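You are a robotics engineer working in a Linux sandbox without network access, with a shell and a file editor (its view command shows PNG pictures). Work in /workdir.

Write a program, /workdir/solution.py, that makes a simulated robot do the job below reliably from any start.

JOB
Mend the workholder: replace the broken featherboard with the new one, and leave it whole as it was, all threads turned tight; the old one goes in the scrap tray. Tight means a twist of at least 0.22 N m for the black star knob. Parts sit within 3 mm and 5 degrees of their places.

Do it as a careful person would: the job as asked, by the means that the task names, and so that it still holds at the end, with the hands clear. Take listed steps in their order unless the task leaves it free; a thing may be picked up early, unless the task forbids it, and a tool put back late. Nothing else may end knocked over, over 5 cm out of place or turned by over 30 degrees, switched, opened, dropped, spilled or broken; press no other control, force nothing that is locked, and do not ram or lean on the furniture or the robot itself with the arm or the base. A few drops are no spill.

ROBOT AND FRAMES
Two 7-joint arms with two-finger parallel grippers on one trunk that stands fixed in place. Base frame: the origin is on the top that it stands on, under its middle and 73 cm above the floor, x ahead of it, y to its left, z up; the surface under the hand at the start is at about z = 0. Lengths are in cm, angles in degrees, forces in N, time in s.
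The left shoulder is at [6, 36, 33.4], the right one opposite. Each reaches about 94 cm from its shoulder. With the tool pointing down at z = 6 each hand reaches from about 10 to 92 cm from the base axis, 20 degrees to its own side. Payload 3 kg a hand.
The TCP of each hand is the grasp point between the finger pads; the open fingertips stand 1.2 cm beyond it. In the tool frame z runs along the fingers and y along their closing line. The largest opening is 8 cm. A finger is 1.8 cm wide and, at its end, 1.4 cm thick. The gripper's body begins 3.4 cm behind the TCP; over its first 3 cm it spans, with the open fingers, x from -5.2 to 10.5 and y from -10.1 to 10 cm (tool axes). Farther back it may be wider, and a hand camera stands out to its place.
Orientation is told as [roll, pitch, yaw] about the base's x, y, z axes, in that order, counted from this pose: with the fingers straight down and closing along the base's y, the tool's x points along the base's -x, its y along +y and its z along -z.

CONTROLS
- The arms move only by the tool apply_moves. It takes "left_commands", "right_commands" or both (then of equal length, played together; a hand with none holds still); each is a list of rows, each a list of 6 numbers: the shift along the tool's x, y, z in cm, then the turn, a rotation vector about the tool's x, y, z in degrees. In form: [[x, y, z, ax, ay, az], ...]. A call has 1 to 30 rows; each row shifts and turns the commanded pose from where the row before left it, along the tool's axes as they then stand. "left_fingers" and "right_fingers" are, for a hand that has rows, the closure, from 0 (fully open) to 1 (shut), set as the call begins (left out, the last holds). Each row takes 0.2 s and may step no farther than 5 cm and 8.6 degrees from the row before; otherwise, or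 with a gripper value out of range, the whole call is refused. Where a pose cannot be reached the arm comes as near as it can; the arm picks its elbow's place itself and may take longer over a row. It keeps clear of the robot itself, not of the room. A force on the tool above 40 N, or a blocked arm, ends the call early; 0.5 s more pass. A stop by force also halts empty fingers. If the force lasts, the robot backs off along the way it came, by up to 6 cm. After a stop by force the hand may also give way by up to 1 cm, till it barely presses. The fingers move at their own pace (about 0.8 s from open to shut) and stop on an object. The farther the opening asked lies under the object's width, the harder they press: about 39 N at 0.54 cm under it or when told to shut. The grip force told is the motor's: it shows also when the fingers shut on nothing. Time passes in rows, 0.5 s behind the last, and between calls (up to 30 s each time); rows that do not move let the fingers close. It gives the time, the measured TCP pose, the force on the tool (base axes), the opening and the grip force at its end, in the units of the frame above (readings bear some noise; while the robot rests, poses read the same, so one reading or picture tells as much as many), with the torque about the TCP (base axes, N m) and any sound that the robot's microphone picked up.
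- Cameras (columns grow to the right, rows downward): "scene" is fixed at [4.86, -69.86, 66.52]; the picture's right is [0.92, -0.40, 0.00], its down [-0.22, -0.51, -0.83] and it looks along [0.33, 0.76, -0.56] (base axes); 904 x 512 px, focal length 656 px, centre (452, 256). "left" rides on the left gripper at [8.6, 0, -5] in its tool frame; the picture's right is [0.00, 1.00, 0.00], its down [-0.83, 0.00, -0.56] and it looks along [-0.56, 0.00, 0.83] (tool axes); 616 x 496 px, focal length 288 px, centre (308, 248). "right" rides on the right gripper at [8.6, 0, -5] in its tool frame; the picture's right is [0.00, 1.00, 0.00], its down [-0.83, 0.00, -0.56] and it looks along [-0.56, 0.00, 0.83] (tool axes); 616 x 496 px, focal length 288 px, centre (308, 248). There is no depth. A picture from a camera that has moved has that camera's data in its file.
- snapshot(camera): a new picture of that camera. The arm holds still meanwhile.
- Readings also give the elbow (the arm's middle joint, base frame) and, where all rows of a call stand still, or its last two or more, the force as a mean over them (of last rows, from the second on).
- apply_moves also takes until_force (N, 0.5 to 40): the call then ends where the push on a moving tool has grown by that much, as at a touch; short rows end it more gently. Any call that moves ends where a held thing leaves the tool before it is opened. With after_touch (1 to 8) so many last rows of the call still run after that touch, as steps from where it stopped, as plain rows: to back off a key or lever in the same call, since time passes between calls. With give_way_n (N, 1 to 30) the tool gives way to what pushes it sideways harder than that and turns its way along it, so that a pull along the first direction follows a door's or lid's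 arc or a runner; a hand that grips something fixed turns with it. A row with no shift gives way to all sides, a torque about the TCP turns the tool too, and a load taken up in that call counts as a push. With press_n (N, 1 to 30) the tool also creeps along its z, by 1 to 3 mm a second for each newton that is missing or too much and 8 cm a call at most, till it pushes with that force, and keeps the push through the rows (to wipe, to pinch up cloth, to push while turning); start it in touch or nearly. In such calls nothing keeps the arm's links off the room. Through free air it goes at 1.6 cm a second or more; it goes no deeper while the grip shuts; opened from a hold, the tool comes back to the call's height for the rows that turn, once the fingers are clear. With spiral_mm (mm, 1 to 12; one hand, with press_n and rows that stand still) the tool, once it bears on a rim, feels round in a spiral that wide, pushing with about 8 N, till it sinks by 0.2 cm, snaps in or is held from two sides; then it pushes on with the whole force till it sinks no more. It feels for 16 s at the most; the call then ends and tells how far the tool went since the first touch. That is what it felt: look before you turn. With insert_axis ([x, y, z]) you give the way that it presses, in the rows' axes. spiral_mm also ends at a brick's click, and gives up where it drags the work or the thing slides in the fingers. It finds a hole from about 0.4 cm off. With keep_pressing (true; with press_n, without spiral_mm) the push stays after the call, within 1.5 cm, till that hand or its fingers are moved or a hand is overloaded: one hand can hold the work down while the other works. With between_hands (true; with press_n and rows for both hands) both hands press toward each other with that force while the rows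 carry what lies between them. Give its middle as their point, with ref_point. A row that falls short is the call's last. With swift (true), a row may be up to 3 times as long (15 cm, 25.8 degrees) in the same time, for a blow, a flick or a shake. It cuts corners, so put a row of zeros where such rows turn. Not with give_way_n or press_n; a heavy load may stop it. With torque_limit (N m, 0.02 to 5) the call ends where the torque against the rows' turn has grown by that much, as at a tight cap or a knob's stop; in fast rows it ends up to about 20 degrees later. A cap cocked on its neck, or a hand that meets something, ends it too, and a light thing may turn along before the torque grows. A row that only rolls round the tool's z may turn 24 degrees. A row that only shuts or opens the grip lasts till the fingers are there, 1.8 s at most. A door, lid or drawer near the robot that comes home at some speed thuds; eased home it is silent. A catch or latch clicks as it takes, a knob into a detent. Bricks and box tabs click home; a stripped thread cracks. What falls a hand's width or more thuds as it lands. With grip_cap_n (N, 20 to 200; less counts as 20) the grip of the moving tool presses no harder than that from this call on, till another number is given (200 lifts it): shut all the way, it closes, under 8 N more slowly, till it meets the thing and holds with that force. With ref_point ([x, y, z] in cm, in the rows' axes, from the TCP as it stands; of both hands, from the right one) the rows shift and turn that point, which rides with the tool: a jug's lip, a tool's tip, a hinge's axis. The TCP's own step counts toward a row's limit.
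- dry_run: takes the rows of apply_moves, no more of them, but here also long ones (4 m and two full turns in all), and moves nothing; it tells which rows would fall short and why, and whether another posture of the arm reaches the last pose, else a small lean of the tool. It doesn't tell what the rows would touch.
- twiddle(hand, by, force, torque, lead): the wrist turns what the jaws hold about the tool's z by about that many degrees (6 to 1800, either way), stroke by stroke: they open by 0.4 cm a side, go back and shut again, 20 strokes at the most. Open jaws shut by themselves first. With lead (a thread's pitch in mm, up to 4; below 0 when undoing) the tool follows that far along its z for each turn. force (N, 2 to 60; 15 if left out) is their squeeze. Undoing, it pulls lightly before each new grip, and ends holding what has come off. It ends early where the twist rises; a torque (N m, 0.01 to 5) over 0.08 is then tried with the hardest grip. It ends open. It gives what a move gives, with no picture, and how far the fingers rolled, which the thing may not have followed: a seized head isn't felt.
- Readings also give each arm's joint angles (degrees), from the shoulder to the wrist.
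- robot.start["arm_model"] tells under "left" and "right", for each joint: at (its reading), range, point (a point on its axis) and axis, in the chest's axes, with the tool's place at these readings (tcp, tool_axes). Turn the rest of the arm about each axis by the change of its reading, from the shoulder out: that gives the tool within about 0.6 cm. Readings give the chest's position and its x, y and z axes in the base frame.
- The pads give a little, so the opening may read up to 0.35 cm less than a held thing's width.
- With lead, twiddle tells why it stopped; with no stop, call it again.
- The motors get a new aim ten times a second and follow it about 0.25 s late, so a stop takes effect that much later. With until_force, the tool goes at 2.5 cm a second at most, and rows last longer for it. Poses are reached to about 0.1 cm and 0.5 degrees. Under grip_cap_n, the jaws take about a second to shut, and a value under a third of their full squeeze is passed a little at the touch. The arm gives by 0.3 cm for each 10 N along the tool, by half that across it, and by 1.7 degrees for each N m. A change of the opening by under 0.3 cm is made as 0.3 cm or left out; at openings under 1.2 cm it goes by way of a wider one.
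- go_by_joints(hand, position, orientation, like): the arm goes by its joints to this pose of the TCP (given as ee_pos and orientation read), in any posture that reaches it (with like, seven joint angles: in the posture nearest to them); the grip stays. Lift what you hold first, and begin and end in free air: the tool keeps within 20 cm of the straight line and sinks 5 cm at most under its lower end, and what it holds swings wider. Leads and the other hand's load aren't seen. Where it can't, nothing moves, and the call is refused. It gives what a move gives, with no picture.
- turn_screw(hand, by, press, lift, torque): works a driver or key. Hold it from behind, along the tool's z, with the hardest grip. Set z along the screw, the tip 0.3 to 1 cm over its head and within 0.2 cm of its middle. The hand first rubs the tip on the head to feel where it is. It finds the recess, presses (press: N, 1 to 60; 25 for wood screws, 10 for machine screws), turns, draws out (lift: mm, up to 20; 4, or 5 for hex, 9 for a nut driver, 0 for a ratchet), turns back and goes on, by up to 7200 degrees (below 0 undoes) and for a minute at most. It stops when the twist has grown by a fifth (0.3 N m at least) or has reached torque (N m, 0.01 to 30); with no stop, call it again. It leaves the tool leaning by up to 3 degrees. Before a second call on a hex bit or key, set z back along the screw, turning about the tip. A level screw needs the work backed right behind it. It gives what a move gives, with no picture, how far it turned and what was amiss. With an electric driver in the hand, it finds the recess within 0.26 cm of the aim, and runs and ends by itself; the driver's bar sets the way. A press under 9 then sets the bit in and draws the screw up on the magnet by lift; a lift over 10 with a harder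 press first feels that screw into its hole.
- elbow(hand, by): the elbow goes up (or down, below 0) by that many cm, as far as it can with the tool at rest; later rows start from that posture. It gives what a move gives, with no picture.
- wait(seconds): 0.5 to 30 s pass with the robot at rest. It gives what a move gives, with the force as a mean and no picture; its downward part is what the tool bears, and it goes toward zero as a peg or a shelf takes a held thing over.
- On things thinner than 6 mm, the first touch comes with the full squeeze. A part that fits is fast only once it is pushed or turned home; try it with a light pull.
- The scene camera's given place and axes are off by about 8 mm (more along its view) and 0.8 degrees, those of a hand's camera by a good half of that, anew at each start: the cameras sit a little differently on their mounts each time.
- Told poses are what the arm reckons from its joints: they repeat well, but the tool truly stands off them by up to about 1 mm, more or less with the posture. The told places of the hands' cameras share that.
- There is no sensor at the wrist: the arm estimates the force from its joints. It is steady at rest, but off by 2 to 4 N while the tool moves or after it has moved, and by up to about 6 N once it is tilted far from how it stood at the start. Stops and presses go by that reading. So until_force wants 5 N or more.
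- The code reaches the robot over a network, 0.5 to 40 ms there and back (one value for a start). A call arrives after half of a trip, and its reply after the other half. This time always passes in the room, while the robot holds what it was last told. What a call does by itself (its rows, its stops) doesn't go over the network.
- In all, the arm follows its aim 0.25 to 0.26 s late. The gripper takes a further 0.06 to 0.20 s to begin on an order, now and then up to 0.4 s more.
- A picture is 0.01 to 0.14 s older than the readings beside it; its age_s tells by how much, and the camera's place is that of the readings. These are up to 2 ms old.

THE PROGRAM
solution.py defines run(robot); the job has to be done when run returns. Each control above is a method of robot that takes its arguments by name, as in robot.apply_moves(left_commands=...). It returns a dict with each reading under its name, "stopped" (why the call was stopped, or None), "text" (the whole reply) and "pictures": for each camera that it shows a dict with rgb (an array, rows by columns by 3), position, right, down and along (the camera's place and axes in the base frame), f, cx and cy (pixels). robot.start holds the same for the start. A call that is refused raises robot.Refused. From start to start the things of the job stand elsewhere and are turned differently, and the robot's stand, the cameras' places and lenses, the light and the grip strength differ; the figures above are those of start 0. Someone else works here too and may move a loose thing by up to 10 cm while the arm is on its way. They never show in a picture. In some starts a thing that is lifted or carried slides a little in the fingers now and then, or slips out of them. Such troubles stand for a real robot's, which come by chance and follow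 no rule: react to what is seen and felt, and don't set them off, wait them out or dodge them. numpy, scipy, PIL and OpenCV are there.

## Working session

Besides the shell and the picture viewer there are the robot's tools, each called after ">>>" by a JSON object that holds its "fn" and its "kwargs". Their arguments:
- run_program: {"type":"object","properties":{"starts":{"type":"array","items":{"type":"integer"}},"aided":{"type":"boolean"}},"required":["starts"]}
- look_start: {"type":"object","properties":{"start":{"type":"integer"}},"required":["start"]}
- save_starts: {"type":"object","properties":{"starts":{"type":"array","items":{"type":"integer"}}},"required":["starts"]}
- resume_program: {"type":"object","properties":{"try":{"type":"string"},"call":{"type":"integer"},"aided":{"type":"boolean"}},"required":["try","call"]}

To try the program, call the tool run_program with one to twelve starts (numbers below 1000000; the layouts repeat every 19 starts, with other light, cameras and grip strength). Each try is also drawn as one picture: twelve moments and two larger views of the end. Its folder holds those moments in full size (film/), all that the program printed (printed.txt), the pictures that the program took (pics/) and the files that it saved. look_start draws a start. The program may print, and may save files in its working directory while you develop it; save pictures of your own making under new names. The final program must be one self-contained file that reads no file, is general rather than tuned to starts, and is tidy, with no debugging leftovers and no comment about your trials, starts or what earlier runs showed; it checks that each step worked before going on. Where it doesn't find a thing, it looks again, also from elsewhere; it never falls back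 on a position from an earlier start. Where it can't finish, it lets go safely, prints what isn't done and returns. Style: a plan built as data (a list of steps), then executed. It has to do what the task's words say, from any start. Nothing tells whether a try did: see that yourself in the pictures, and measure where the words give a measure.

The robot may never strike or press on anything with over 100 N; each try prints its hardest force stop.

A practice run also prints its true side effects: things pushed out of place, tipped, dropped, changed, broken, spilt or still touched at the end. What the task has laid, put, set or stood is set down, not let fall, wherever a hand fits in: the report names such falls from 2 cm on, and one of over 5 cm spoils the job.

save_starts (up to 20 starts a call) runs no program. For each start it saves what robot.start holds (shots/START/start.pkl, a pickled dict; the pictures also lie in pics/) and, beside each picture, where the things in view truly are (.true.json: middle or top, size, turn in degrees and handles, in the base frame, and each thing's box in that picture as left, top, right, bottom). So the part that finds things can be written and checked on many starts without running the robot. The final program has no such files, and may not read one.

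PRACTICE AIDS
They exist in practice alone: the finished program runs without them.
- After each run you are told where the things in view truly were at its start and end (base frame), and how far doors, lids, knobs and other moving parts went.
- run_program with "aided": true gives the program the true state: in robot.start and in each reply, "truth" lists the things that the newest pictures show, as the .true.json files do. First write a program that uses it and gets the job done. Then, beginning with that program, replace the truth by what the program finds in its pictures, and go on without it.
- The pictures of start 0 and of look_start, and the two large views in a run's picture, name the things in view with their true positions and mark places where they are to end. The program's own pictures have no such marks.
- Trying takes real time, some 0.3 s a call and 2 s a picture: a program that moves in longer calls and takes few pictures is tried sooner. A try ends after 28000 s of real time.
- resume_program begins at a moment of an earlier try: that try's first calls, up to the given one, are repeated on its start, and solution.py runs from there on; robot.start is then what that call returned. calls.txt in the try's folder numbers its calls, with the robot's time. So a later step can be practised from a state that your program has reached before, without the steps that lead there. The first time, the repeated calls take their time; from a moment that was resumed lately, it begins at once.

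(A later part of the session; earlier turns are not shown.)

```bash
cd /workdir; cat dev/src/b_vision.py
```

```text
# ---------------------------------------------------------------- vision

DIRECTIONS = 8
SLACKS = np.array([0, 1, 2, 4, 7, 12])   # pixels by which an edge may be off
COARSE = 4                               # pixels in a cell of the depth map


class View:
    """A picture made ready for matching, with the place of its camera."""

    def __init__(self, picture, camera):
        self.camera = camera
        self.focal = picture["f"]
        self.centre = np.array([picture["cx"], picture["cy"]]) - 0.5
        rgb = picture["rgb"].astype(np.float32)
        self.height, self.width = rgb.shape[:2]
        self.image = cv2.GaussianBlur(rgb, (0, 0), 0.7)
        self.edges = self.edge_maps(np.log(rgb + 25))
        tones = np.log(cv2.GaussianBlur(rgb, (0, 0), 1.5) + 4)
        light = tones.mean(2)
        small = cv2.resize(light * 45, None, fx=0.25, fy=0.25, interpolation=cv2.INTER_AREA)
        around = cv2.resize(cv2.medianBlur(small.astype(np.uint8), 41), light.shape[::-1]) / 45
        self.tones = (tones[..., 0] - tones[..., 1], tones[..., 2] - tones[..., 1], light - around)
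        self.tints = {}
        self.veil([])

    @staticmethod
    def edge_maps(image):
        """How clearly an edge of each direction runs within each slack of each pixel."""
        y, x = np.mgrid[-6:7, -6:7].astype(np.float32)
        slopes = []
        for angle in np.arange(DIRECTIONS) * np.pi / DIRECTIONS:
            along = x * np.cos(angle) + y * np.sin(angle)
            across = y * np.cos(angle) - x * np.sin(angle)
            kernel = across * np.exp(-0.5 * (across ** 2 + (along / 2.2) ** 2))
            slope = cv2.filter2D(image, -1, (kernel / (kernel * across).sum()).astype(np.float32))
            slopes.append(np.sqrt((slope ** 2).sum(2)))
        slopes = np.array(slopes)
        strength = np.maximum(slopes - np.roll(slopes, DIRECTIONS // 2, 0), 0) ** 2
        maps = (255 * strength / (strength + 0.03 ** 2)).astype(np.uint8)
        discs = [cv2.getStructuringElement(cv2.MORPH_ELLIPSE, (2 * r + 1, 2 * r + 1)) for r in SLACKS]
        return np.array([[cv2.blur(cv2.dilate(m, disc), (r | 1, r | 1)) for m in maps]
                         for r, disc in zip(SLACKS, discs)])

    def tint(self, kind):
        """How well each pixel has the colour of a kind, from 0 to 1."""
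        if kind not in self.tints:
            fit = 1.0
            for tone, (low, high), soft in zip(self.tones, (kind.red, kind.blue, kind.light), (0.1, 0.15, 0.4)):
                fit = fit * np.clip(1 - np.maximum(low - tone, tone - high) / soft, 0, 1)
            self.tints[kind] = fit.astype(np.float32)
        return self.tints[kind]

    def veil(self, blocks):
        """Notes how far the camera sees before one of these blocks is in the way."""
        rows, columns = np.mgrid[0:self.height:COARSE, 0:self.width:COARSE] + (COARSE - 1) / 2
        rays = np.dstack([(columns - self.centre[0]) / self.focal,
                          (rows - self.centre[1]) / self.focal, np.ones(rows.shape)])
        depth = first_hit(rays, blocks_at(inverse(self.camera), blocks))
        self.depth = cv2.erode(depth.astype(np.float32), np.ones((3, 3), np.uint8))
        return self

    def pixels(self, x, y, z):
        """Column, row and visibility of points in the camera's axes."""
        scale = self.focal / np.maximum(z, 0.5)
        column, row = x * scale + self.centre[0], y * scale + self.centre[1]
        inside = (z > 0.5) & (column > 3) & (column < self.width - 4) & (row > 3) & (row < self.height - 4)
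        column, row = np.where(inside, column, 0), np.where(inside, row, 0)
        cell = self.depth[row.astype(int) // COARSE, column.astype(int) // COARSE]
        return column, row, inside & (z < cell + 0.3 + 0.04 * z)

    def project(self, poses, features):
        """Camera coordinates of each feature's point at each pose, and whether it faces the camera."""
        frames = (inverse(self.camera) @ poses).astype(np.float32)
        turn, shift = frames[:, :3, :3], frames[:, :3, 3:]
        points = features[:, 0].astype(np.float32)
        eye = -(turn * shift).sum(1)
        facing = False
        for normals in features[:, len(features[0]) // 2:].transpose(1, 0, 2):
            facing = facing | (eye @ normals.T > (normals * points).sum(1))
        return (turn @ points.T + shift).transpose(1, 0, 2), turn, facing

    def tint_sums(self, kind, poses):
        place, _, facing = self.project(poses, kind.shape.skin)
        column, row, seen = self.pixels(*place)
        seen &= facing
        fit = self.tint(kind)[(row + 0.5).astype(int), (column + 0.5).astype(int)]
        return np.array([(fit * seen).sum(1), seen.sum(1)])

    def edge_sums(self, edges, poses, slack):
        (x, y, z), turn, facing = self.project(poses, edges)
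        column, row, seen = self.pixels(x, y, z)
        seen &= facing
        dx, dy, dz = (turn @ edges[:, 1].T.astype(np.float32)).transpose(1, 0, 2)
        angle = np.arctan2(dy * z - y * dz, dx * z - x * dz)
        direction = np.rint(angle * (DIRECTIONS / np.pi)).astype(int) % DIRECTIONS
        wanted = slack * self.focal / max(float(np.median(z[:, 0])), 3.0)
        maps = self.edges[np.abs(SLACKS - wanted).argmin()]
        fit = maps[direction, (row + 0.5).astype(int), (column + 0.5).astype(int)]
        return np.array([(fit * seen).sum(1) / 255, seen.sum(1), facing.sum(1)])

    def share_seen(self, kind, frame):
        _, seen, facing = self.edge_sums(kind.shape.edges, frame[None], 0)[:, 0]
        return seen / max(facing, 1)

    def matches(self, edges, frame, reach):
        """The edges in view, each with the miss in pixels to the edge that the picture has near it.

        Gives their points in the camera's axes, the change of each miss with that
        point, the misses and their weights.
        """
        place, turn, facing = self.project(frame[None], edges)
        place = place[:, 0].T.astype(float)
        column, row, seen = self.pixels(*place.T)
        seen &= facing[0]
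        place, pixel = place[seen], np.c_[column, row][seen]
        if not len(place):
            return place, place, np.zeros(0), np.zeros(0)
        way = edges[seen, 1] @ turn[0].T
        along = unit(way[:, :2] * place[:, 2:] - place[:, :2] * way[:, 2:] + 1e-9)
        across = along[:, ::-1] * (1, -1)
        offsets = np.arange(-reach - 1, reach + 1.1, 0.5)
        profile = 0
        for side in (-1.5, 0, 1.5):
            line = (pixel + side * along)[:, None] + offsets[:, None] * across[:, None]
            profile = profile + cv2.remap(self.image, line.astype(np.float32), None, cv2.INTER_LINEAR,
                                          borderMode=cv2.BORDER_REPLICATE) / 3
        slope = np.linalg.norm(profile[:, 2:] - profile[:, :-2], axis=2)
        before, here, after = slope[:, :-2], slope[:, 1:-1], slope[:, 2:]
        contrast = (here / (profile.mean((1, 2))[:, None] + 40)) ** 2
        clear = contrast / (contrast + 0.05 ** 2)
        worth = clear * (here >= before) * (here >= after) * np.exp(-(offsets[2:-2] / reach) ** 2)
        pick = np.arange(len(place)), worth.argmax(1)
        bend = np.minimum(before[pick] - 2 * here[pick] + after[pick], -1e-6)
        miss = offsets[2:-2][pick[1]] + 0.25 * np.clip((before[pick] - after[pick]) / bend, -1, 1)
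        lever = np.c_[across, -(across * place[:, :2]).sum(1) / place[:, 2]] * self.focal / place[:, 2:]
        return place, lever, miss, clear[pick] * (worth[pick] > 0)


def nudged(poses, steps):
    """Poses shifted along the outer axes and turned about their own origins."""
    moves = twists(steps)
    result = moves @ poses
    result[..., :3, 3] = poses[..., :3, 3] + moves[..., :3, 3]
    return result


def in_batches(function, poses):
    return np.concatenate([function(poses[i:i + 4000]) for i in range(0, len(poses), 4000)], axis=-1)


def tint_match(views, kind, poses):
    fit, seen = sum(in_batches(lambda some: view.tint_sums(kind, some), poses) for view in views)
    return fit / np.maximum(seen, 2)


def edge_match(views, kind, poses, slack=0.0, stride=1):
    """The share of a kind's edges that the views bear out; little counts of what is mostly hidden."""
    edges = kind.shape.edges[::stride]
    sums = [in_batches(lambda some: view.edge_sums(edges, some, slack), poses) for view in views]
    fit, seen, facing = sum(sums)
    return fit / np.maximum(seen, 0.55 * facing / len(views) + 1)


def rating(views, kind, poses, slack=0.0, stride=1, coloured=True):
    tint = tint_match(views, kind, poses) if coloured else 1.0
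    return edge_match(views, kind, poses, slack, stride) * np.sqrt(np.minimum(tint / 0.8, 1))


def refine(views, shape, frame, freedom, reaches=(4, 3, 2, 2), mount_freedom=None):
    """Fits a pose to the edges; with mount_freedom also the place of the camera on its hand.

    A freedom tells how far each of three shifts and three turns may be off.
    Gives the pose and the camera's correction, which the views have taken on.
    """
    limits = np.r_[freedom, np.zeros(6) if mount_freedom is None else mount_freedom] + 1e-5
    total, correction = np.zeros(12), np.eye(4)
    for reach in reaches:
        levers, misses, weights = [], [], []
        for view in views:
            place, lever, miss, weight = view.matches(shape.edges, frame, reach)
            outer = lever @ view.camera[:3, :3].T
            arm = placed(view.camera, place) - frame[:3, 3]
            levers.append(np.c_[outer, np.radians(np.cross(arm, outer)),
                                -lever, -np.radians(np.cross(place, lever))])
            misses.append(miss)
            weights.append(weight)
        levers, misses, weights = np.vstack(levers), np.concatenate(misses), np.concatenate(weights)
        step = np.zeros(12)
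        for tolerance in (reach, reach / 2, reach / 3, reach / 4):
            trust = weights / (1 + ((misses - levers @ step) / tolerance) ** 2)
            step = np.linalg.solve((levers.T * trust) @ levers + np.diag(limits ** -2),
                                   (levers.T * trust) @ misses - total / limits ** 2)
        total += step
        frame = nudged(frame, step[:6])
        if mount_freedom is not None:
            correction = correction @ twists(step[6:])
            for view in views:
                view.camera = view.camera @ twists(step[6:])
    return frame, correction


def best_distinct(poses, scores, size, cell, count):
    """The best poses, only one of each bunch."""
    order = np.argsort(-scores)[:30 * count]
    best = poses[order]
    keys = np.rint(np.c_[best[:, :3, 3], size * best[:, :3, 0], size * best[:, :3, 2]] / cell)
    first = np.sort(np.unique(keys, axis=0, return_index=True)[1])
    return best[first[:count]]


def search(views, kind, guesses, spread, freedom, coloured=True, reaches=(4, 3, 2, 2)):
    """The best pose within spread (three shifts, three turns) of any guess, and its rating."""
    spread, slack = np.array(spread, float), max(spread[:3])
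    if coloured:
        tints = tint_match(views, kind, guesses)
        guesses = guesses[np.argsort(-tints)[:min(max((tints > 0.3).sum(), 1), 60000)]]
    chance = np.random.default_rng(0)
    poses = guesses
    for count, stride in ((300, 3), (100, 2), (40, 1), (6, 1)):
        scores = rating(views, kind, poses, slack, stride, coloured)
        poses = best_distinct(poses, scores, kind.size, 2.5 * slack + 0.2, count)
        if count > 6:
            steps = chance.uniform(-1, 1, (len(poses), 30, 6)) * spread
            steps[:, 0] = 0
            poses = nudged(np.repeat(poses, 30, axis=0), steps.reshape(-1, 6))
            spread, slack = spread * 0.55, slack * 0.5
    poses = np.array([refine(views, kind.shape, frame, freedom, reaches)[0] for frame in poses])
    scores = rating(views, kind, poses, coloured=coloured)
    return poses[scores.argmax()], float(scores.max())


def around(frame, x, y, z, about_x, about_y, about_z):
    """The poses on a grid of shifts and turns round a pose."""
    steps = grid(x, y, z, about_x, about_y, about_z)
    return nudged(np.tile(frame, (len(steps), 1, 1)), steps)


def colour_near(views, kind, points):
    """How much of a kind's colour shows round each point; a hidden point counts for little."""
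    total = np.zeros(len(points))
    for view in views:
        place = placed(inverse(view.camera), points).T
        column, row, seen = view.pixels(*place)
        width = int(np.clip(kind.size * view.focal / np.median(np.abs(place[2])), 3, 151))
        near = cv2.blur(view.tint(kind), (width, width))[row.astype(int), column.astype(int)]
        total += near * np.where(seen, 1, 0.4 * (column > 0))
    return total


def lying_about(views, kind, centre, radius, rests=(np.eye(4),)):
    """The best pose of a thing that rests on the table within radius of centre, and its rating."""
    step = float(np.clip(radius / 20, 0.3, 0.25 + kind.size / 12))
    turn = min(np.degrees(1.6 * step / kind.size), 20.0)
    spots = disc(centre, radius, step)
    guesses = []
    for rest in rests:
        period = kind.period if abs(rest[2, 2]) > 0.99 else 360.0
        yaws = np.linspace(0, period, max(int(period / turn), 1), endpoint=False)
        colour = colour_near(views, kind, spots + (0, 0, placed(rest, kind.shape.skin[:, 0])[:, 2].mean()))
        best = np.argsort(-colour)[:600000 // len(yaws) // len(rests)]
        near = spots[best[colour[best] > 0.12]]
        frames = np.tile([pose(yaw=yaw) @ rest for yaw in yaws], (len(near), 1, 1, 1))
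        frames[..., :3, 3] += near[:, None]
        guesses.append(frames.reshape(-1, 4, 4))
    guesses = np.concatenate(guesses)
    if not len(guesses):
        return pose(*centre[:2]), 0.0
    spread = (0.6 * step, 0.6 * step, 0, 0, 0, 0.6 * turn)
    return search(views, kind, guesses, spread, (1, 1, 0, 0, 0, 5))


def fallen(views, kind, ground, centre, radius):
    """The best pose of a thing that lies or leans anyhow within radius of centre, and its rating."""
    step = 0.4 + kind.size / 16
    turn = min(np.degrees(2 * step / kind.size), 15.0)
    spots = disc(centre, radius, step)
    colour = colour_near(views, kind, spots + np.outer(ground.under(spots) + 1, (0, 0, 1)))
    spots = spots[np.argsort(-colour)[:int(150 + 30 * kind.size)]]
    points = kind.shape.edges[::len(kind.shape.edges) // 45, 0]
    leanings = grid((0, 7, -7, 15, -15, 25, -25), (0, 14, -14, 30, -30))
    guesses = []
    for roll in kind.rolls:
        leaning = np.array([pose(pitch=pitch, roll=roll + aside) for pitch, aside in leanings]) @ pose(*-kind.middle)
        for yaw in np.arange(0, 360, turn):
            frames = pose(yaw=yaw) @ leaning
            heights = ground.lift_for(placed_at_each(frames, points) + spots[:, None, None])
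            spot, way = np.nonzero(heights < heights.min(1, keepdims=True) + 0.05 + 0.03 * kind.size)
            frames = frames[way]
            frames[:, :3, 3] += np.c_[spots[spot, :2], heights[spot, way]]
            guesses.append(frames)
    spread = (0.6 * step, 0.6 * step, 0.2, 0.25 * turn, 0.25 * turn, 0.6 * turn)
    frame, score = search(views, kind, np.concatenate(guesses), spread, (1, 1, 1, 8, 8, 8), reaches=(6, 4, 3, 2, 2))
    level = pose(*frame[:2, 3], 0, heading(frame[:, 0]))
    level = shifted(level, z=ground.lift_for(placed(level, points * (0.8, 0.8, 1))))
    level = refine(views, kind.shape, level, (1, 1, 0, 0, 0, 5))[0]
    as_good = rating(views, kind, level[None])[0]
    return (level, float(as_good)) if as_good > score - 0.07 else (frame, score)
```

```bash
cd /workdir; cat dev/src/c_arm.py; cat dev/harness.py
```

```text
# ---------------------------------------------------------------- the arms

DOWN = pose(pitch=180)     # the tool with its fingers straight down
WRIST_BACK = 20.7          # the wrist's centre lies this far behind the TCP
WRIST_SIDE = 8.8           # and this far toward the shoulder
UPPER_ARM = 32.7
FOREARM = 39.3
MIDDLE_ROLL = -45.0        # the middle of the last joint's range


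class Trouble(Exception):
    """Something did not go as planned; the step may be tried again."""


def body_points():
    """Points on the gripper's body, its camera and the wrist, in tool axes."""
    layers = [at_height(grid(np.linspace(-5.2, 4, 7), np.linspace(-10.1, 10.1, 15)), -4.1),
              at_height(grid(np.linspace(5, 10.5, 5), (-2.5, 0, 2.5)), -3.4)]
    for z in (-7, -11):
        layers.append(at_height(along_outline(rectangle(-5.2, 4, -10.1, 10.1), 2.5)[0], z))
        layers.append(at_height(rectangle(6, 10.5, -2.5, 2.5), z))
    return np.vstack(layers + [at_height(circle(9, count=14), z) for z in (-14, -20, -26, -32)])


def finger_points(opening):
    thickness = ((1.2, 1.4), (0.4, 1.6), (-0.5, 1.9), (-1.5, 2.5), (-2.8, 2.8))
    return np.array([(x, side * (opening / 2 + share * thick), z) for z, thick in thickness
                     for x in (-0.9, 0, 0.9) for share in (0, 0.5, 1) for side in (-1, 1)])


BODY = body_points()


def camera_of(picture):
    frame = pose(*picture["position"])
    frame[:3, :3] = Rotation.from_matrix(np.c_[picture["right"], picture["down"], picture["along"]]).as_matrix()
    return frame


def line_to(start, goal, stride, turn=7.5):
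    """Poses on the straight way to the goal, at most a stride and a turn apart."""
    step = step_between(start, goal)
    count = int(np.ceil(max(np.linalg.norm(step[:3]) / stride, np.linalg.norm(step[3:]) / turn, 1e-6)))
    return [start @ twists(step * (i + 1) / count) for i in range(count)]


class Arm:
    """One arm with its hand and camera. The aim is the pose that it was last told."""

    def __init__(self, robot, side):
        self.robot, self.side, self.reply = robot, side, robot.start
        self.sense = 1 if side == "left" else -1
        self.shoulder = np.add(robot.start["chest position"], robot.start["arm_model"][side]["point"][1])
        self.aim = self.tool
        self.lens = inverse(self.tool) @ camera_of(robot.start["pictures"][side])
        self.mount = np.eye(4)
        self.calibrated = False
        self.home_bearing = self.joint_like(self.tool)[1]
        self.home_joints = self.read("joint angles")
        self.part = None       # what the hand holds
        self.grasp = None      # its pose in tool axes
        self.pinch = 0.0       # and the opening at which it was gripped
        self.balked = []       # the places that it has failed to reach

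    def read(self, name):
        return np.array(self.reply[f"{self.side}_{name}"], float)

    @property
    def tool(self):
        roll, pitch, yaw = self.read("orientation")
        return pose(*self.read("ee_pos"), yaw, pitch, roll) @ DOWN

    @property
    def opening(self):
        return float(self.read("grip_width"))

    def joint_like(self, tool):
        """Radius, bearing and height from the shoulder, the last joint's roll, and the tool's tilt."""
        offset = tool[:2, 3] - self.shoulder[:2]
        tilt = np.cross((0, 0, -1), tool[:3, 2])
        tilt *= np.arccos(np.clip(-tool[2, 2], -1, 1)) / max(np.linalg.norm(tilt), 1e-9)
        yaw = heading(-Rotation.from_rotvec(-tilt).apply(tool[:3, 0]))
        roll = MIDDLE_ROLL + wrapped(self.sense * (yaw - heading(offset)) - MIDDLE_ROLL)
        return np.array([np.linalg.norm(offset), heading(offset), tool[2, 3], roll, *np.degrees(tilt[:2])])

    def tool_at(self, radius, bearing, z, roll, tilt_x=0.0, tilt_y=0.0):
        tool = twists((0, 0, 0, tilt_x, tilt_y, 0)) @ pose(yaw=bearing + self.sense * roll) @ DOWN
        tool[:3, 3] = placed(pose(*self.shoulder[:2], z, bearing), (radius, 0, 0))
        return tool

    def stretch(self, tool):
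        """0 where the arm reaches with ease, 1 where it meets a limit or the trunk."""
        wrist = placed(tool, (0, 0, -WRIST_BACK)) - self.shoulder
        side = wrist - tool[:3, 2] * (wrist @ tool[:3, 2])
        centre = wrist - WRIST_SIDE * unit(side)
        distance = np.linalg.norm(centre)
        fold = np.arccos(np.clip((distance ** 2 + FOREARM ** 2 - UPPER_ARM ** 2) / (2 * distance * FOREARM), -1, 1))
        outward = unit(wrist[:2])
        bend = 90 + np.degrees(np.arcsin(centre[2] / distance) - fold - np.arcsin(outward @ tool[:2, 2]))
        along = np.clip(-self.shoulder[:2] @ outward, 0, np.linalg.norm(wrist[:2]))
        trunk = np.linalg.norm(self.shoulder[:2] + along * outward)
        behind = abs(heading(wrist)) - 100
        return max(0.0, (24 - distance) / 6, (distance - 66) / 4.7, (10 - bend) / 22, (14 - trunk) / 9, behind / 30)

    def strain(self, tool):
        """As stretch, but also for the roll of the last joint."""
        return max(self.stretch(tool), (abs(self.joint_like(tool)[3] - MIDDLE_ROLL) - 105) / 45)

    def sweep(self, start, goal, stride):
        """Poses from start to goal on the way round the shoulder."""
        first, last = self.joint_like(start), self.joint_like(goal)
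        fine = [self.tool_at(*(first + (last - first) * share)) for share in np.linspace(0, 1, 7)]
        steps = np.array([step_between(a, b) for a, b in zip(fine, fine[1:])])
        need = max(np.linalg.norm(steps[:, :3], axis=1).max() / stride, np.linalg.norm(steps[:, 3:], axis=1).max() / 8)
        count = int(np.ceil(6 * need + 1e-6))
        return [self.tool_at(*(first + (last - first) * (i + 1) / count)) for i in range(count)]

    def call(self, control, **arguments):
        """Uses a control of this arm; gives why it stopped, or an empty string."""
        self.reply = getattr(self.robot, control)(hand=self.side, **arguments)
        self.aim = self.tool
        return self.reply["stopped"] or ""

    def follow(self, path, **options):
        """Moves through the poses; gives why it stopped, or an empty string."""
        for first in range(0, len(path), 30):
            poses = [self.aim] + list(path[first:first + 30])
            rows = [np.round(step_between(a, b), 5).tolist() for a, b in zip(poses, poses[1:])]
            self.reply = self.robot.apply_moves(**{f"{self.side}_commands": rows}, **options)
            stopped = self.reply["stopped"] or ("out of reach" if "out of reach" in self.reply["text"] else "")
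            if "on the row's line" in stopped:
                way = unit(poses[-1][:3, 3] - poses[0][:3, 3] + 1e-9)
                self.aim = shifted(poses[0], *way * ((self.tool - poses[0])[:3, 3] @ way))
            elif stopped or "press_n" in options:
                self.aim = self.tool
            else:
                self.aim = poses[-1]
            if stopped:
                return stopped
        return ""

    def glide(self, goal, stride=2.0, **options):
        return self.follow(line_to(self.aim, goal, stride), **options)

    def fingers(self, opening):
        self.follow([self.aim], **{f"{self.side}_fingers": float(np.clip(1 - opening / 8, 0, 1))})

    def press(self, force, path=None, **options):
        """Pushes straight down with a force, at rest or along a path."""
        return self.follow(path or [self.aim] * 10, press_n=force, insert_axis=(-self.aim[2, :3]).tolist(), **options)

    def settle(self):
        """In free air, lets the reading correct the aim; tells whether the hand got there."""
        miss = step_between(self.aim, self.tool)
        arrived = np.linalg.norm(miss[:3]) < 1.0 and np.linalg.norm(miss[3:]) < 4
        self.aim = self.aim @ twists(0.4 * miss) if arrived else self.tool
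        return arrived

    @property
    def twisted(self):
        """Whether the elbow has swung far aside."""
        return abs(self.read("joint angles")[2]) > 75

    def raise_elbow(self):
        """Brings the elbow back up where it has begun to swing aside."""
        outward = unit(self.tool[:2, 3] - self.shoulder[:2])
        offset = self.read("elbow")[:2] - self.shoulder[:2]
        if abs(outward[0] * offset[1] - outward[1] * offset[0]) > 12 and self.stretch(self.aim) < 0.3:
            self.call("elbow", by=20)

    def untwist(self):
        """High in free air, takes a posture like the one at the start."""
        self.call("go_by_joints", position=self.read("ee_pos").tolist(),
                  orientation=self.read("orientation").tolist(), like=self.home_joints.tolist())

    def look(self, blocks=(), with_part=True):
        """A view from the hand's camera, in which the fingers and the blocks hide what lies behind."""
        picture = self.robot.snapshot(camera=self.side)["pictures"][self.side]
        told = camera_of(picture)
        view = View(picture, told @ self.mount)
        view.tool = told @ inverse(self.lens)
        view.own = self.in_the_way(view.tool, with_part)
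        return view.veil(view.own + list(blocks))

    def share_in_sight(self, tool, points, blocks):
        """The share of the points that the camera would see from this pose."""
        camera = tool @ self.lens
        rays = placed(inverse(camera), points)
        picture = self.robot.start["pictures"][self.side]
        framed = (np.abs(rays[:, :2]) * picture["f"] < 0.93 * rays[:, 2:] * (picture["cx"], picture["cy"])).all(1)
        blocks = blocks_at(inverse(camera), blocks + self.in_the_way(tool))
        return float((framed & (first_hit(rays, blocks) > 0.95)).mean())

    def in_the_way(self, tool, with_part=True):
        """The blocks of the fingers and of what they hold, as far as they hide things from the camera."""
        blocks = [block(rectangle(-1.3, 1.3, *sorted((side * self.opening / 2, side * 14))), -4, 1.4)
                  for side in (-1, 1)]
        if self.part and with_part:
            blocks += blocks_at(self.grasp, self.part.kind.shape.blocks)
        return blocks_at(tool, blocks)


# ======== development harness (never in the final file)
import pickle as _pk, time as _tm, traceback as _tb
_log = open("log.txt", "w")
_n = [0, 0]
def _say(*a): print(*a, file=_log, flush=True)
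def _r(x, d=2): return np.round(np.asarray(x, float), d).tolist()
def _fr(F): return None if F is None else (_r(F[:3, 3]), round(heading(F[:, 0]), 1), round(float(lean(F)), 1))
class _Proxy:
    def __init__(s, robot): s._r = robot; s.start = robot.start; s.Refused = robot.Refused; s.last = robot.start; s.truth = {}
    def __getattr__(s, name):
        def f(**kw):
            try: r = getattr(s._r, name)(**kw)
            except s.Refused as e: _say("!! REFUSED", name, e); raise
            _n[0] += 1
            if name == "snapshot":
                h = kw["camera"]; p = dict(r["pictures"][h]); p["rgb"] = cv2.imencode(".png", p["rgb"])[1]
                d = {k: v for k, v in s.last.items() if k not in ("pictures", "arm_model")}; d["truth"] = r.get("truth", [])
                j = _JOB[0]; arm = next((a for a in j.arms if a.side == h), None)
                _pk.dump({"pic": p, "read": d, "hand": h, "mount": arm and arm.mount, "lens": arm and arm.lens, "held": arm and arm.part and (arm.part.name, arm.grasp),
                          "frames": {t.name: (t.frame, t.on_studs) for t in [j.scene.plate, j.scene.tray, j.scene.leaflet, *j.scene.parts.values()]}}, open("s%03d.pkl" % _n[1], "wb"))
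                _say(f"    #{_n[0]} snap s{_n[1]:03d}"); _n[1] += 1
                for o in r.get("truth", []):
                    if "centre" in o:
                        key = (o["name"], *o["centre"], o["yaw"], o["tilt"])
                        if key not in s.truth: s.truth[key] = 1; _say("      T", *key)
                return r
            h = kw.get("hand") or ("left" if "left_commands" in kw else "right")
            if h + "_ee_pos" in r:
                s.last = r
                o = {k.replace(h + "_", ""): (len(v) if "commands" in k else _r(v)) for k, v in kw.items() if k not in ("hand", "insert_axis")}
                _say(f"    #{_n[0]} {name[:7]} {h[0]} {o} t{r['clock']}", r[h + "_ee_pos"], r[h + "_orientation"], "F", r[h + "_wrist_force"], "Mz", r[h + "_moment"][2], "w", r[h + "_grip_width"], "q", _r(r[h + "_joint angles"], 0), ("STOP " + r["stopped"][:200]) if r["stopped"] else "")
                x = [l for l in r["text"].split("\n") if not l.startswith(("left_", "right_", "chest", "clock", "left joints", "right joints", "truth")) and l != r["stopped"] and l.strip() and l not in s.truth]
                for l in x:
                    if l.startswith("stops so"): s.truth[l] = 1
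                if x: _say("      X", [l[:200] for l in x[:5]])
            return r
        return f
_JOB = [None]
def _trace(cls, name, show=lambda s, a, r: ""):
    orig = getattr(cls, name)
    def f(s, *a, **k):
        lab = name + " " + " ".join(x.name if isinstance(x, Thing) else x.side if isinstance(x, Arm) else x if isinstance(x, str) else "" for x in a)
        t = _tm.process_time()
        if name == "attempt": _JOB[0] = s; _say("==", lab, "call", _n[0])
        try: r = orig(s, *a, **k)
        except Trouble as e:
            if not getattr(e, "told", 0): e.told = 1; _say("!! TROUBLE in", lab, ":", e)
            raise
        if name != "attempt" and show: _say("  >", lab, show(s, a, r), "cpu %.1f" % (_tm.process_time() - t))
        return r
    setattr(cls, name, f)
_search = search
def search(views, kind, *a, **k):
    r = _search(views, kind, *a, **k); _say("      search", _fr(r[0]), round(r[1], 2)); return r
_trace(Job, "attempt")
_trace(Job, "survey", lambda s, a, r: [(t.name, _fr(t.frame)) for t in (s.scene.plate, s.scene.leaflet, s.scene.tray, s.scene.parts["new featherboard"])])
_trace(Job, "calibrate", lambda s, a, r: (_fr(a[1].frame), _r(step_between(np.eye(4), a[0].mount))))
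_trace(Job, "sight", lambda s, a, r: (r, _fr(a[1].frame)))
_trace(Job, "hunt", lambda s, a, r: _fr(a[0].frame))
_trace(Job, "look_in_hand", lambda s, a, r: (_r(a[0].grasp[:3, 3]), _r(step_between(DOWN, a[0].grasp)[3:], 1), round(float(lean(DOWN @ a[0].grasp)), 1)))
_trace(Scene, "route", lambda s, a, r: (r[0] and (r[0].arm.side, round(r[0].cost, 1), _fr(inverse(r[0].grasp) @ DOWN)), r[1] and _fr(r[1][0][1])))
_trace(Job, "remeasure", lambda s, a, r: _fr(s.scene.plate.frame))
_trace(Job, "look_round", lambda s, a, r: (r, a[0].on_studs, _fr(a[0].frame)))
for _m in ("take", "set_down", "slide_on", "unscrew", "start_thread", "screw_down", "twist_tight", "put_aside", "scrap", "fit", "screw_on", "measure_workholder", "recover", "withdraw", "empty_hands"):
    _trace(Job, _m, None)
_run = run
def run(robot):
    try: _run(_Proxy(robot))
    except Exception:
        _say(_tb.format_exc()); print(_tb.format_exc()[-600:])
    _say("END")
```

```bash
cd /workdir; cat dev/src/d_scene.py
```

```text
# ---------------------------------------------------------------- the things of the job

HOVER = 13.5               # height of the TCP between moves, clear of the whole stack
LOWEST_OVER_STUDS = 3.97   # any lower, and the gripper's body meets the studs
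LEVEL = 4.0                # the lean up to which a part lies level
NO_WAY = 100.0             # the cost of what cannot be done

STUD_BLOCKS = [block(rectangle(x - 0.8, x + 0.8, -0.8, 0.8), 0, STUD_TOP) for x in STUDS]
FULL_STACK = [block(rectangle(-6.5, 13.4, -2.7, 2.7), 0, 6.6), block(rectangle(-6.2, 6.2, -2.2, 2.2), 0, 10.1)]
TRUNK = [block(circle(7, count=8), 0, 100)]


@dataclass(eq=False)
class Thing:
    """Something on the table, with its pose as last seen."""
    name: str
    kind: Kind
    frame: np.ndarray = None
    on_studs: bool = False

    @property
    def middle(self):
        return placed(self.frame, self.kind.middle)

    def blocks(self):
        return [] if self.frame is None else blocks_at(self.frame, self.kind.shape.blocks)


@dataclass(eq=False)
class Part(Thing):
    """A part of the workholder, and how the fingers take it."""
    seat: np.ndarray = None   # its place in the workholder's frame
    waist: float = 0.0        # height of the middle of the gripped faces
    hold: float = 0.0         # height of the TCP in the plain grip
    turns: int = 2            # how many ways round it can be gripped
    shifts: tuple = (0.0,)    # where along its x it can be gripped
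    fussy: bool = False       # whether it goes on the studs only in a plain grip

    def width(self, grasp):
        return float(np.ptp(self.kind.shape.points(grasp)[:, 1]))

    @cached_property
    def grips(self):
        """The poses that the tool can have in the part's frame, and their costs: 0 for a plain grip."""
        pinches = [(0.0, pose(yaw=360 * turn / self.turns)) for turn in range(self.turns)]
        if self.kind is KNOB:
            pinches += [(1.5, frame @ pose(yaw=30)) for _, frame in pinches]
        elif self.kind is not WASHER:
            pinches += [(1.5, frame @ pose(roll=90)) for _, frame in pinches]
        tilts = [(0.01 * abs(tilt), pose(pitch=180 + tilt)) for tilt in range(-180, 180, 15)]
        depths = [(3 * abs(back), pose(z=self.waist - self.hold - back)) for back in (0, 0.3, 0.65, 1, -0.6)]
        spots = [(0.4 * abs(x), pose(x, z=self.waist)) for x in self.shifts]
        ways = list(itertools.product(spots, pinches, tilts, depths))
        return (np.array([np.linalg.multi_dot([frame for _, frame in way]) for way in ways]),
                np.array([sum(cost for cost, _ in way) for way in ways]))


@dataclass(eq=False)
class Hold:
    """A way to take a part: with which arm, and the part's pose in its tool's axes."""
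    cost: float
    arm: Arm
    grasp: np.ndarray
    plain: bool


def make_parts():
    board = dict(waist=0.7, shifts=(0.0, 2.0, 4.0, 7.0, -2.0, -4.0))
    parts = [
        Part("broken featherboard", OLD_BOARD, seat=pose(z=1.8), hold=1.75, **board),
        Part("new featherboard", NEW_BOARD, seat=pose(z=1.8), hold=1.75, fussy=True, **board),
        Part("spacer", SPACER, seat=pose(z=3.2), waist=1.0, hold=1.6, shifts=(0.0, 3.0, -3.0)),
        Part("orange featherboard", ORANGE_BOARD, seat=pose(z=5.2), hold=1.4, **board),
    ]
    for end, x in zip(("rear", "front"), STUDS):
        parts.append(Part(f"{end} washer", WASHER, seat=pose(x, z=6.6), waist=0.4, hold=1.35, turns=24))
        parts.append(Part(f"{end} knob", KNOB, seat=pose(x, z=7.4), waist=2.05, hold=2.2, turns=6, fussy=True))
    for part in parts:
        part.on_studs = part.kind is not NEW_BOARD
    return {part.name: part for part in parts}


def hovering(tool):
    return shifted(tool, z=max(HOVER - tool[2, 3], 2.0))


def by_cost(options):
    return sorted(options, key=lambda option: option[0])


def cheapest(options, extra):
    """The option for which its own cost, listed with it in rising order, plus extra is least."""
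    best = (NO_WAY, None)
    for cost, option in options:
        if cost >= best[0]:
            break
        best = min(best, (cost + extra(option), option), key=lambda pair: pair[0])
    return best


class Scene:
    """Where everything is, and where the hands can go."""

    def __init__(self, arms):
        self.arms = arms
        self.plate = Thing("workholder", PLATE)
        self.leaflet = Thing("leaflet", LEAFLET)
        self.tray = Thing("scrap tray", TRAY)
        self.parts = make_parts()
        self.clutter = []      # blocks where something unknown was felt
        self.measurer = None   # the arm that last measured the workholder; the arms disagree a little

    def seat(self, part):
        return self.plate.frame @ part.seat

    def locate(self, thing, frame):
        """Notes where a thing is; what is on the studs goes with the workholder."""
        if thing is self.plate:
            for part in self.parts.values():
                if part.on_studs:
                    part.frame = frame @ (part.seat if part.frame is None else inverse(thing.frame) @ part.frame)
        thing.frame = frame

    def in_place(self, part):
        return part.on_studs and part.frame[2, 3] < part.seat[2, 3] + 0.3

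    def in_tray(self, part):
        points = part.kind.shape.points(inverse(self.tray.frame) @ part.frame)
        return bool((np.abs(points) < (12.2, 5.7, 3.0)).all())

    def blocks(self, but=None, workholder=True):
        """The blocks of everything on the table, but for one thing and perhaps the workholder."""
        left_out = [but] + [arm.part for arm in self.arms]
        things = [self.leaflet, self.tray] + [part for part in self.parts.values() if workholder or not part.on_studs]
        blocks = [planes for thing in things if thing not in left_out for planes in thing.blocks()]
        if workholder and self.plate.frame is not None and but is not self.plate:
            blocks += self.plate.blocks() + blocks_at(self.plate.frame, STUD_BLOCKS)
        return blocks

    def screens(self, thing):
        """The blocks that hide a thing from a camera, and those that hide its twin."""
        twins = [other for other in self.parts.values() if other.kind is thing.kind and other is not thing]
        return self.blocks(thing) + [blocks_at(twin.frame, [block(circle(twin.kind.size + 0.5, count=8), 0, 3.2)])[0]
                                     for twin in twins]

    def robot_blocks(self, arm):
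        """What of the robot itself this arm has to keep away from."""
        blocks = list(TRUNK)
        for other in self.arms:
            blocks.append(block(circle(9 if other is arm else 11, *other.shoulder[:2], 8), 0, 45))
        return blocks

    @staticmethod
    def hindrance(arm, tool, opening, blocks, lowest=0.1):
        """The cost of having the hand at a pose and on the way to it: 0 if easy, NO_WAY if it cannot be."""
        way = [tool, hovering(tool), tool @ pose(z=-3)]
        strain = max(arm.strain(one) for one in way[:2])
        if strain > 1:
            return NO_WAY
        body = np.vstack([placed(one, BODY) for one in way])
        fingers = placed(tool, finger_points(opening))
        body_gap = min(clearance(body, blocks), body[:, 2].min())
        finger_gap = clearance(fingers, blocks)
        if body_gap < 0.2 or finger_gap < -0.3 or fingers[:, 2].min() < lowest:
            return NO_WAY
        balked = sum(np.linalg.norm(place - tool[:2, 3]) < 4 for place in arm.balked)
        return 4 * strain ** 2 + 2 * max(0, 2 - body_gap) + 6 * max(0, 0.6 - finger_gap) + 5 * balked

    def holds(self, part, frame, on_studs, margin=5.0):
        """The ways to take the part at frame that cost at most a margin more than the best, in order."""
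        tools, odd = part.grips
        placings = frame @ tools
        slant, skew = 180 - lean(placings), np.degrees(np.arcsin(np.clip(np.abs(placings[:, 2, 1]), 0, 1)))
        backward = (part.kind.period == 360) & (tools[:, 0, 0] > 0)
        costs = odd + 0.14 * slant + 0.1 * skew + 0.7 * backward
        usable = (odd == 0) if on_studs else (slant < 53) & (skew < 12 + 2 * part.kind.size)
        blocks = {arm: self.blocks(part, not on_studs) + self.robot_blocks(arm) for arm in self.arms}
        holds, best = [], NO_WAY
        for i in sorted(np.flatnonzero(usable), key=costs.__getitem__):
            if costs[i] > best + margin:
                break
            if clearance(placed(tools[i], BODY), part.kind.shape.blocks) < 0.3:
                continue
            grasp = inverse(tools[i])
            for arm in self.arms:
                cost = costs[i] + 2 * (not arm.calibrated) + 0.5 * (arm is not self.measurer)
                cost += self.hindrance(arm, placings[i], part.width(grasp) + 1.2, blocks[arm])
                if cost < NO_WAY:
                    holds.append(Hold(cost, arm, grasp, odd[i] == 0))
                    best = min(best, cost)
        return sorted(holds, key=lambda hold: hold.cost)

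    def places(self, part, target, rest=np.eye(4)):
        """The poses at which the part may end on the studs, in the tray or on the table, with their costs."""
        if target == "studs":
            yaws = np.arange(0, 360, part.kind.period or 15)
            return [(2.0 * (part.kind is SPACER and yaw > 0), self.seat(part) @ pose(yaw=yaw)) for yaw in yaws]
        if target == "tray":
            return [(abs(x), self.tray.frame @ pose(x, yaw=yaw) @ pose(-part.kind.middle[0], z=TRAY_FLOOR) @ lying)
                    for x in (0, 0.8, -0.8) for yaw in (0, 180) for lying in part.kind.rests[:2]]
        spots = grid(span(32.5, 2.5) + 3.5, np.arange(-27.5, 21, 2.5), [0], [0], [0], np.arange(0, 360, 30))
        local = twists(spots[np.hypot(spots[:, 0] - 3.5, spots[:, 1]) < 33])
        frames = self.plate.frame @ local @ rest
        points = placed_at_each(frames, part.kind.shape.edges[::5, 0])
        gap = clearance(points, self.blocks(part) + self.robot_blocks(None) + self.clutter)
        costs = (0.06 * np.linalg.norm(local[:, :2, 3], axis=1) + 0.3 * np.abs(local[:, 1, 0])
                 + 0.1 * np.maximum(local[:, 1, 3], 0) + np.maximum(5 - gap, 0))
        return [(costs[i], frames[i]) for i in np.argsort(costs) if gap[i] > 3 and points[i, :, 0].min() > 8]

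    def berth(self, arm, part, grasp, target, places):
        """The best of the places for a part held with this grasp: (cost, place)."""
        blocks = self.blocks(part, target != "studs") + self.robot_blocks(arm)
        if target != "studs":
            blocks += blocks_at(self.plate.frame, FULL_STACK)
        opening = part.width(grasp) + (0.7 if target == "tray" else 1.2)

        def extra(frame):
            tool = frame @ inverse(grasp)
            return NO_WAY if lean(tool) < 125 else self.hindrance(arm, tool, opening, blocks, -0.7)

        return cheapest(places, extra)

    def direct(self, part, holds, target, places):
        """The best of the holds for taking the part straight to one of the places: (cost, hold)."""
        options = [(hold.cost, hold) for hold in holds if hold.plain or not (part.fussy and target == "studs")]
        return cheapest(options, lambda hold: self.berth(hold.arm, part, hold.grasp, target, places)[0])

    def route(self, part, target):
        """The hold to take the part with, and the places to put it down at on the way, if that is needed."""
        tipped = lean(part.frame)
        if tipped > LEVEL and not part.on_studs and not (target == "tray" and tipped > 180 - LEVEL):
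            return self.righting(part)
        holds, places = self.holds(part, part.frame, part.on_studs), self.places(part, target)
        cost, hold = self.direct(part, holds, target, places)
        if target == "table" or cost < 7:
            return hold, None

        def by_way_of(frame):
            first = self.direct(part, holds[:6], "table", [(0.0, frame)])[0]
            return first if first >= NO_WAY else first + self.direct(
                part, self.holds(part, frame, False, 1.5), target, places)[0]

        rest = part.kind.rests[int(tipped > 90)]
        longer, stopover = cheapest(self.places(part, "table", rest)[:2800:23], by_way_of)
        if longer + 3 < cost:
            return self.direct(part, holds[:6], "table", [(0.0, stopover)])[1], [(0.0, stopover)]
        return hold, None

    def righting(self, part):
        """The hold and the places on the table that leave a toppled part most nearly upright."""
        tools = np.array([pose(pitch=pitch, roll=roll) @ DOWN for pitch, roll in grid(span(50, 2.5), span(40, 5))])
        body = placed_at_each(tools, BODY)[..., 2].min(1)
        options = []
        for hold in self.holds(part, part.frame, False, 12):
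            frames = tools @ hold.grasp
            underside = placed_at_each(frames, part.kind.shape.edges[::3, 0])[..., 2].min(1)
            fingers = placed_at_each(tools, finger_points(part.width(hold.grasp) + 1.2))[..., 2].min(1)
            floor = np.minimum(underside, fingers)
            left = lean(frames) if 180 in part.kind.rolls else 90 - np.abs(90 - lean(frames))
            costs = 0.3 * left + 0.1 * (180 - lean(tools)) + 2 * np.maximum(2 + floor - body, 0)
            costs += NO_WAY * ((body < floor + 0.5) | (fingers < underside - 0.6) | (lean(tools) < 127))
            best = costs.argmin()
            options.append((hold.cost + costs[best], (hold, shifted(frames[best], z=-floor[best]))))
        for _, (hold, rest) in by_cost(options)[:12]:
            places = self.places(part, "table", shifted(rest, *-rest[:2, 3]))
            if self.berth(hold.arm, part, hold.grasp, "table", places)[1] is not None:
                return hold, places
        return None, None

    def viewpoint(self, arm, thing, wish):
        """A pose near the wished one from which the hand's camera sees the thing well: (cost, pose)."""
        hiding = self.blocks(thing, workholder=thing is not self.plate)
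        blocks = self.blocks() + self.robot_blocks(arm)
        points = thing.kind.shape.points(thing.frame)
        points = points[points[:, 2] > points[:, 2].mean() - 0.01][::3]
        aside = (0, 5, -5, 10, -10, 17, -17)
        moves = grid(aside, aside, (0, 6, 14), (0, 40, -40, 90, -90, 180))
        costs = 0.1 * np.linalg.norm(moves[:, :3], axis=1) + 0.01 * np.abs(moves[:, 3])
        options = ((costs[i], shifted(turned(wish, wish[:3, 3], moves[i, 3]), *moves[i, :3]))
                   for i in np.argsort(costs))

        def extra(tool):
            cost = self.hindrance(arm, tool, arm.opening, blocks)
            return cost if cost >= NO_WAY else cost + 10 * max(0, 0.75 - arm.share_in_sight(tool, points, hiding))

        return cheapest(options, extra)

    def path(self, arm, goal):
        """Poses that lead up, round the shoulder at the lowest clear height, and down to the goal."""
        blocks = self.blocks() + self.robot_blocks(arm)
        points = np.vstack([BODY, finger_points(arm.opening)])
        if arm.part:
            points = np.vstack([points, arm.part.kind.shape.points(arm.grasp)])
        stride = 3.0 if arm.part else 4.0
        wanted = min(min(clearance(placed(tool, points), blocks) for tool in (arm.aim, goal)) - 0.1, 1.5)
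        options = []
        for height in (0, HOVER, 17, 22, 30, 38):
            start, end = (shifted(tool, z=max(height - tool[2, 3], 0)) for tool in (arm.aim, goal))
            middle = arm.sweep(start, end, stride)
            gap = min(clearance(placed(tool, points), blocks) for tool in middle)
            rise, fall = (line_to(a, b, stride) if a[2, 3] != b[2, 3] else []
                          for a, b in ((arm.aim, start), (end, goal)))
            options.append((max(wanted - gap, 0) + 0.001 * height, rise + middle + fall))
            if gap >= wanted:
                break
        return by_cost(options)[0][1]
```

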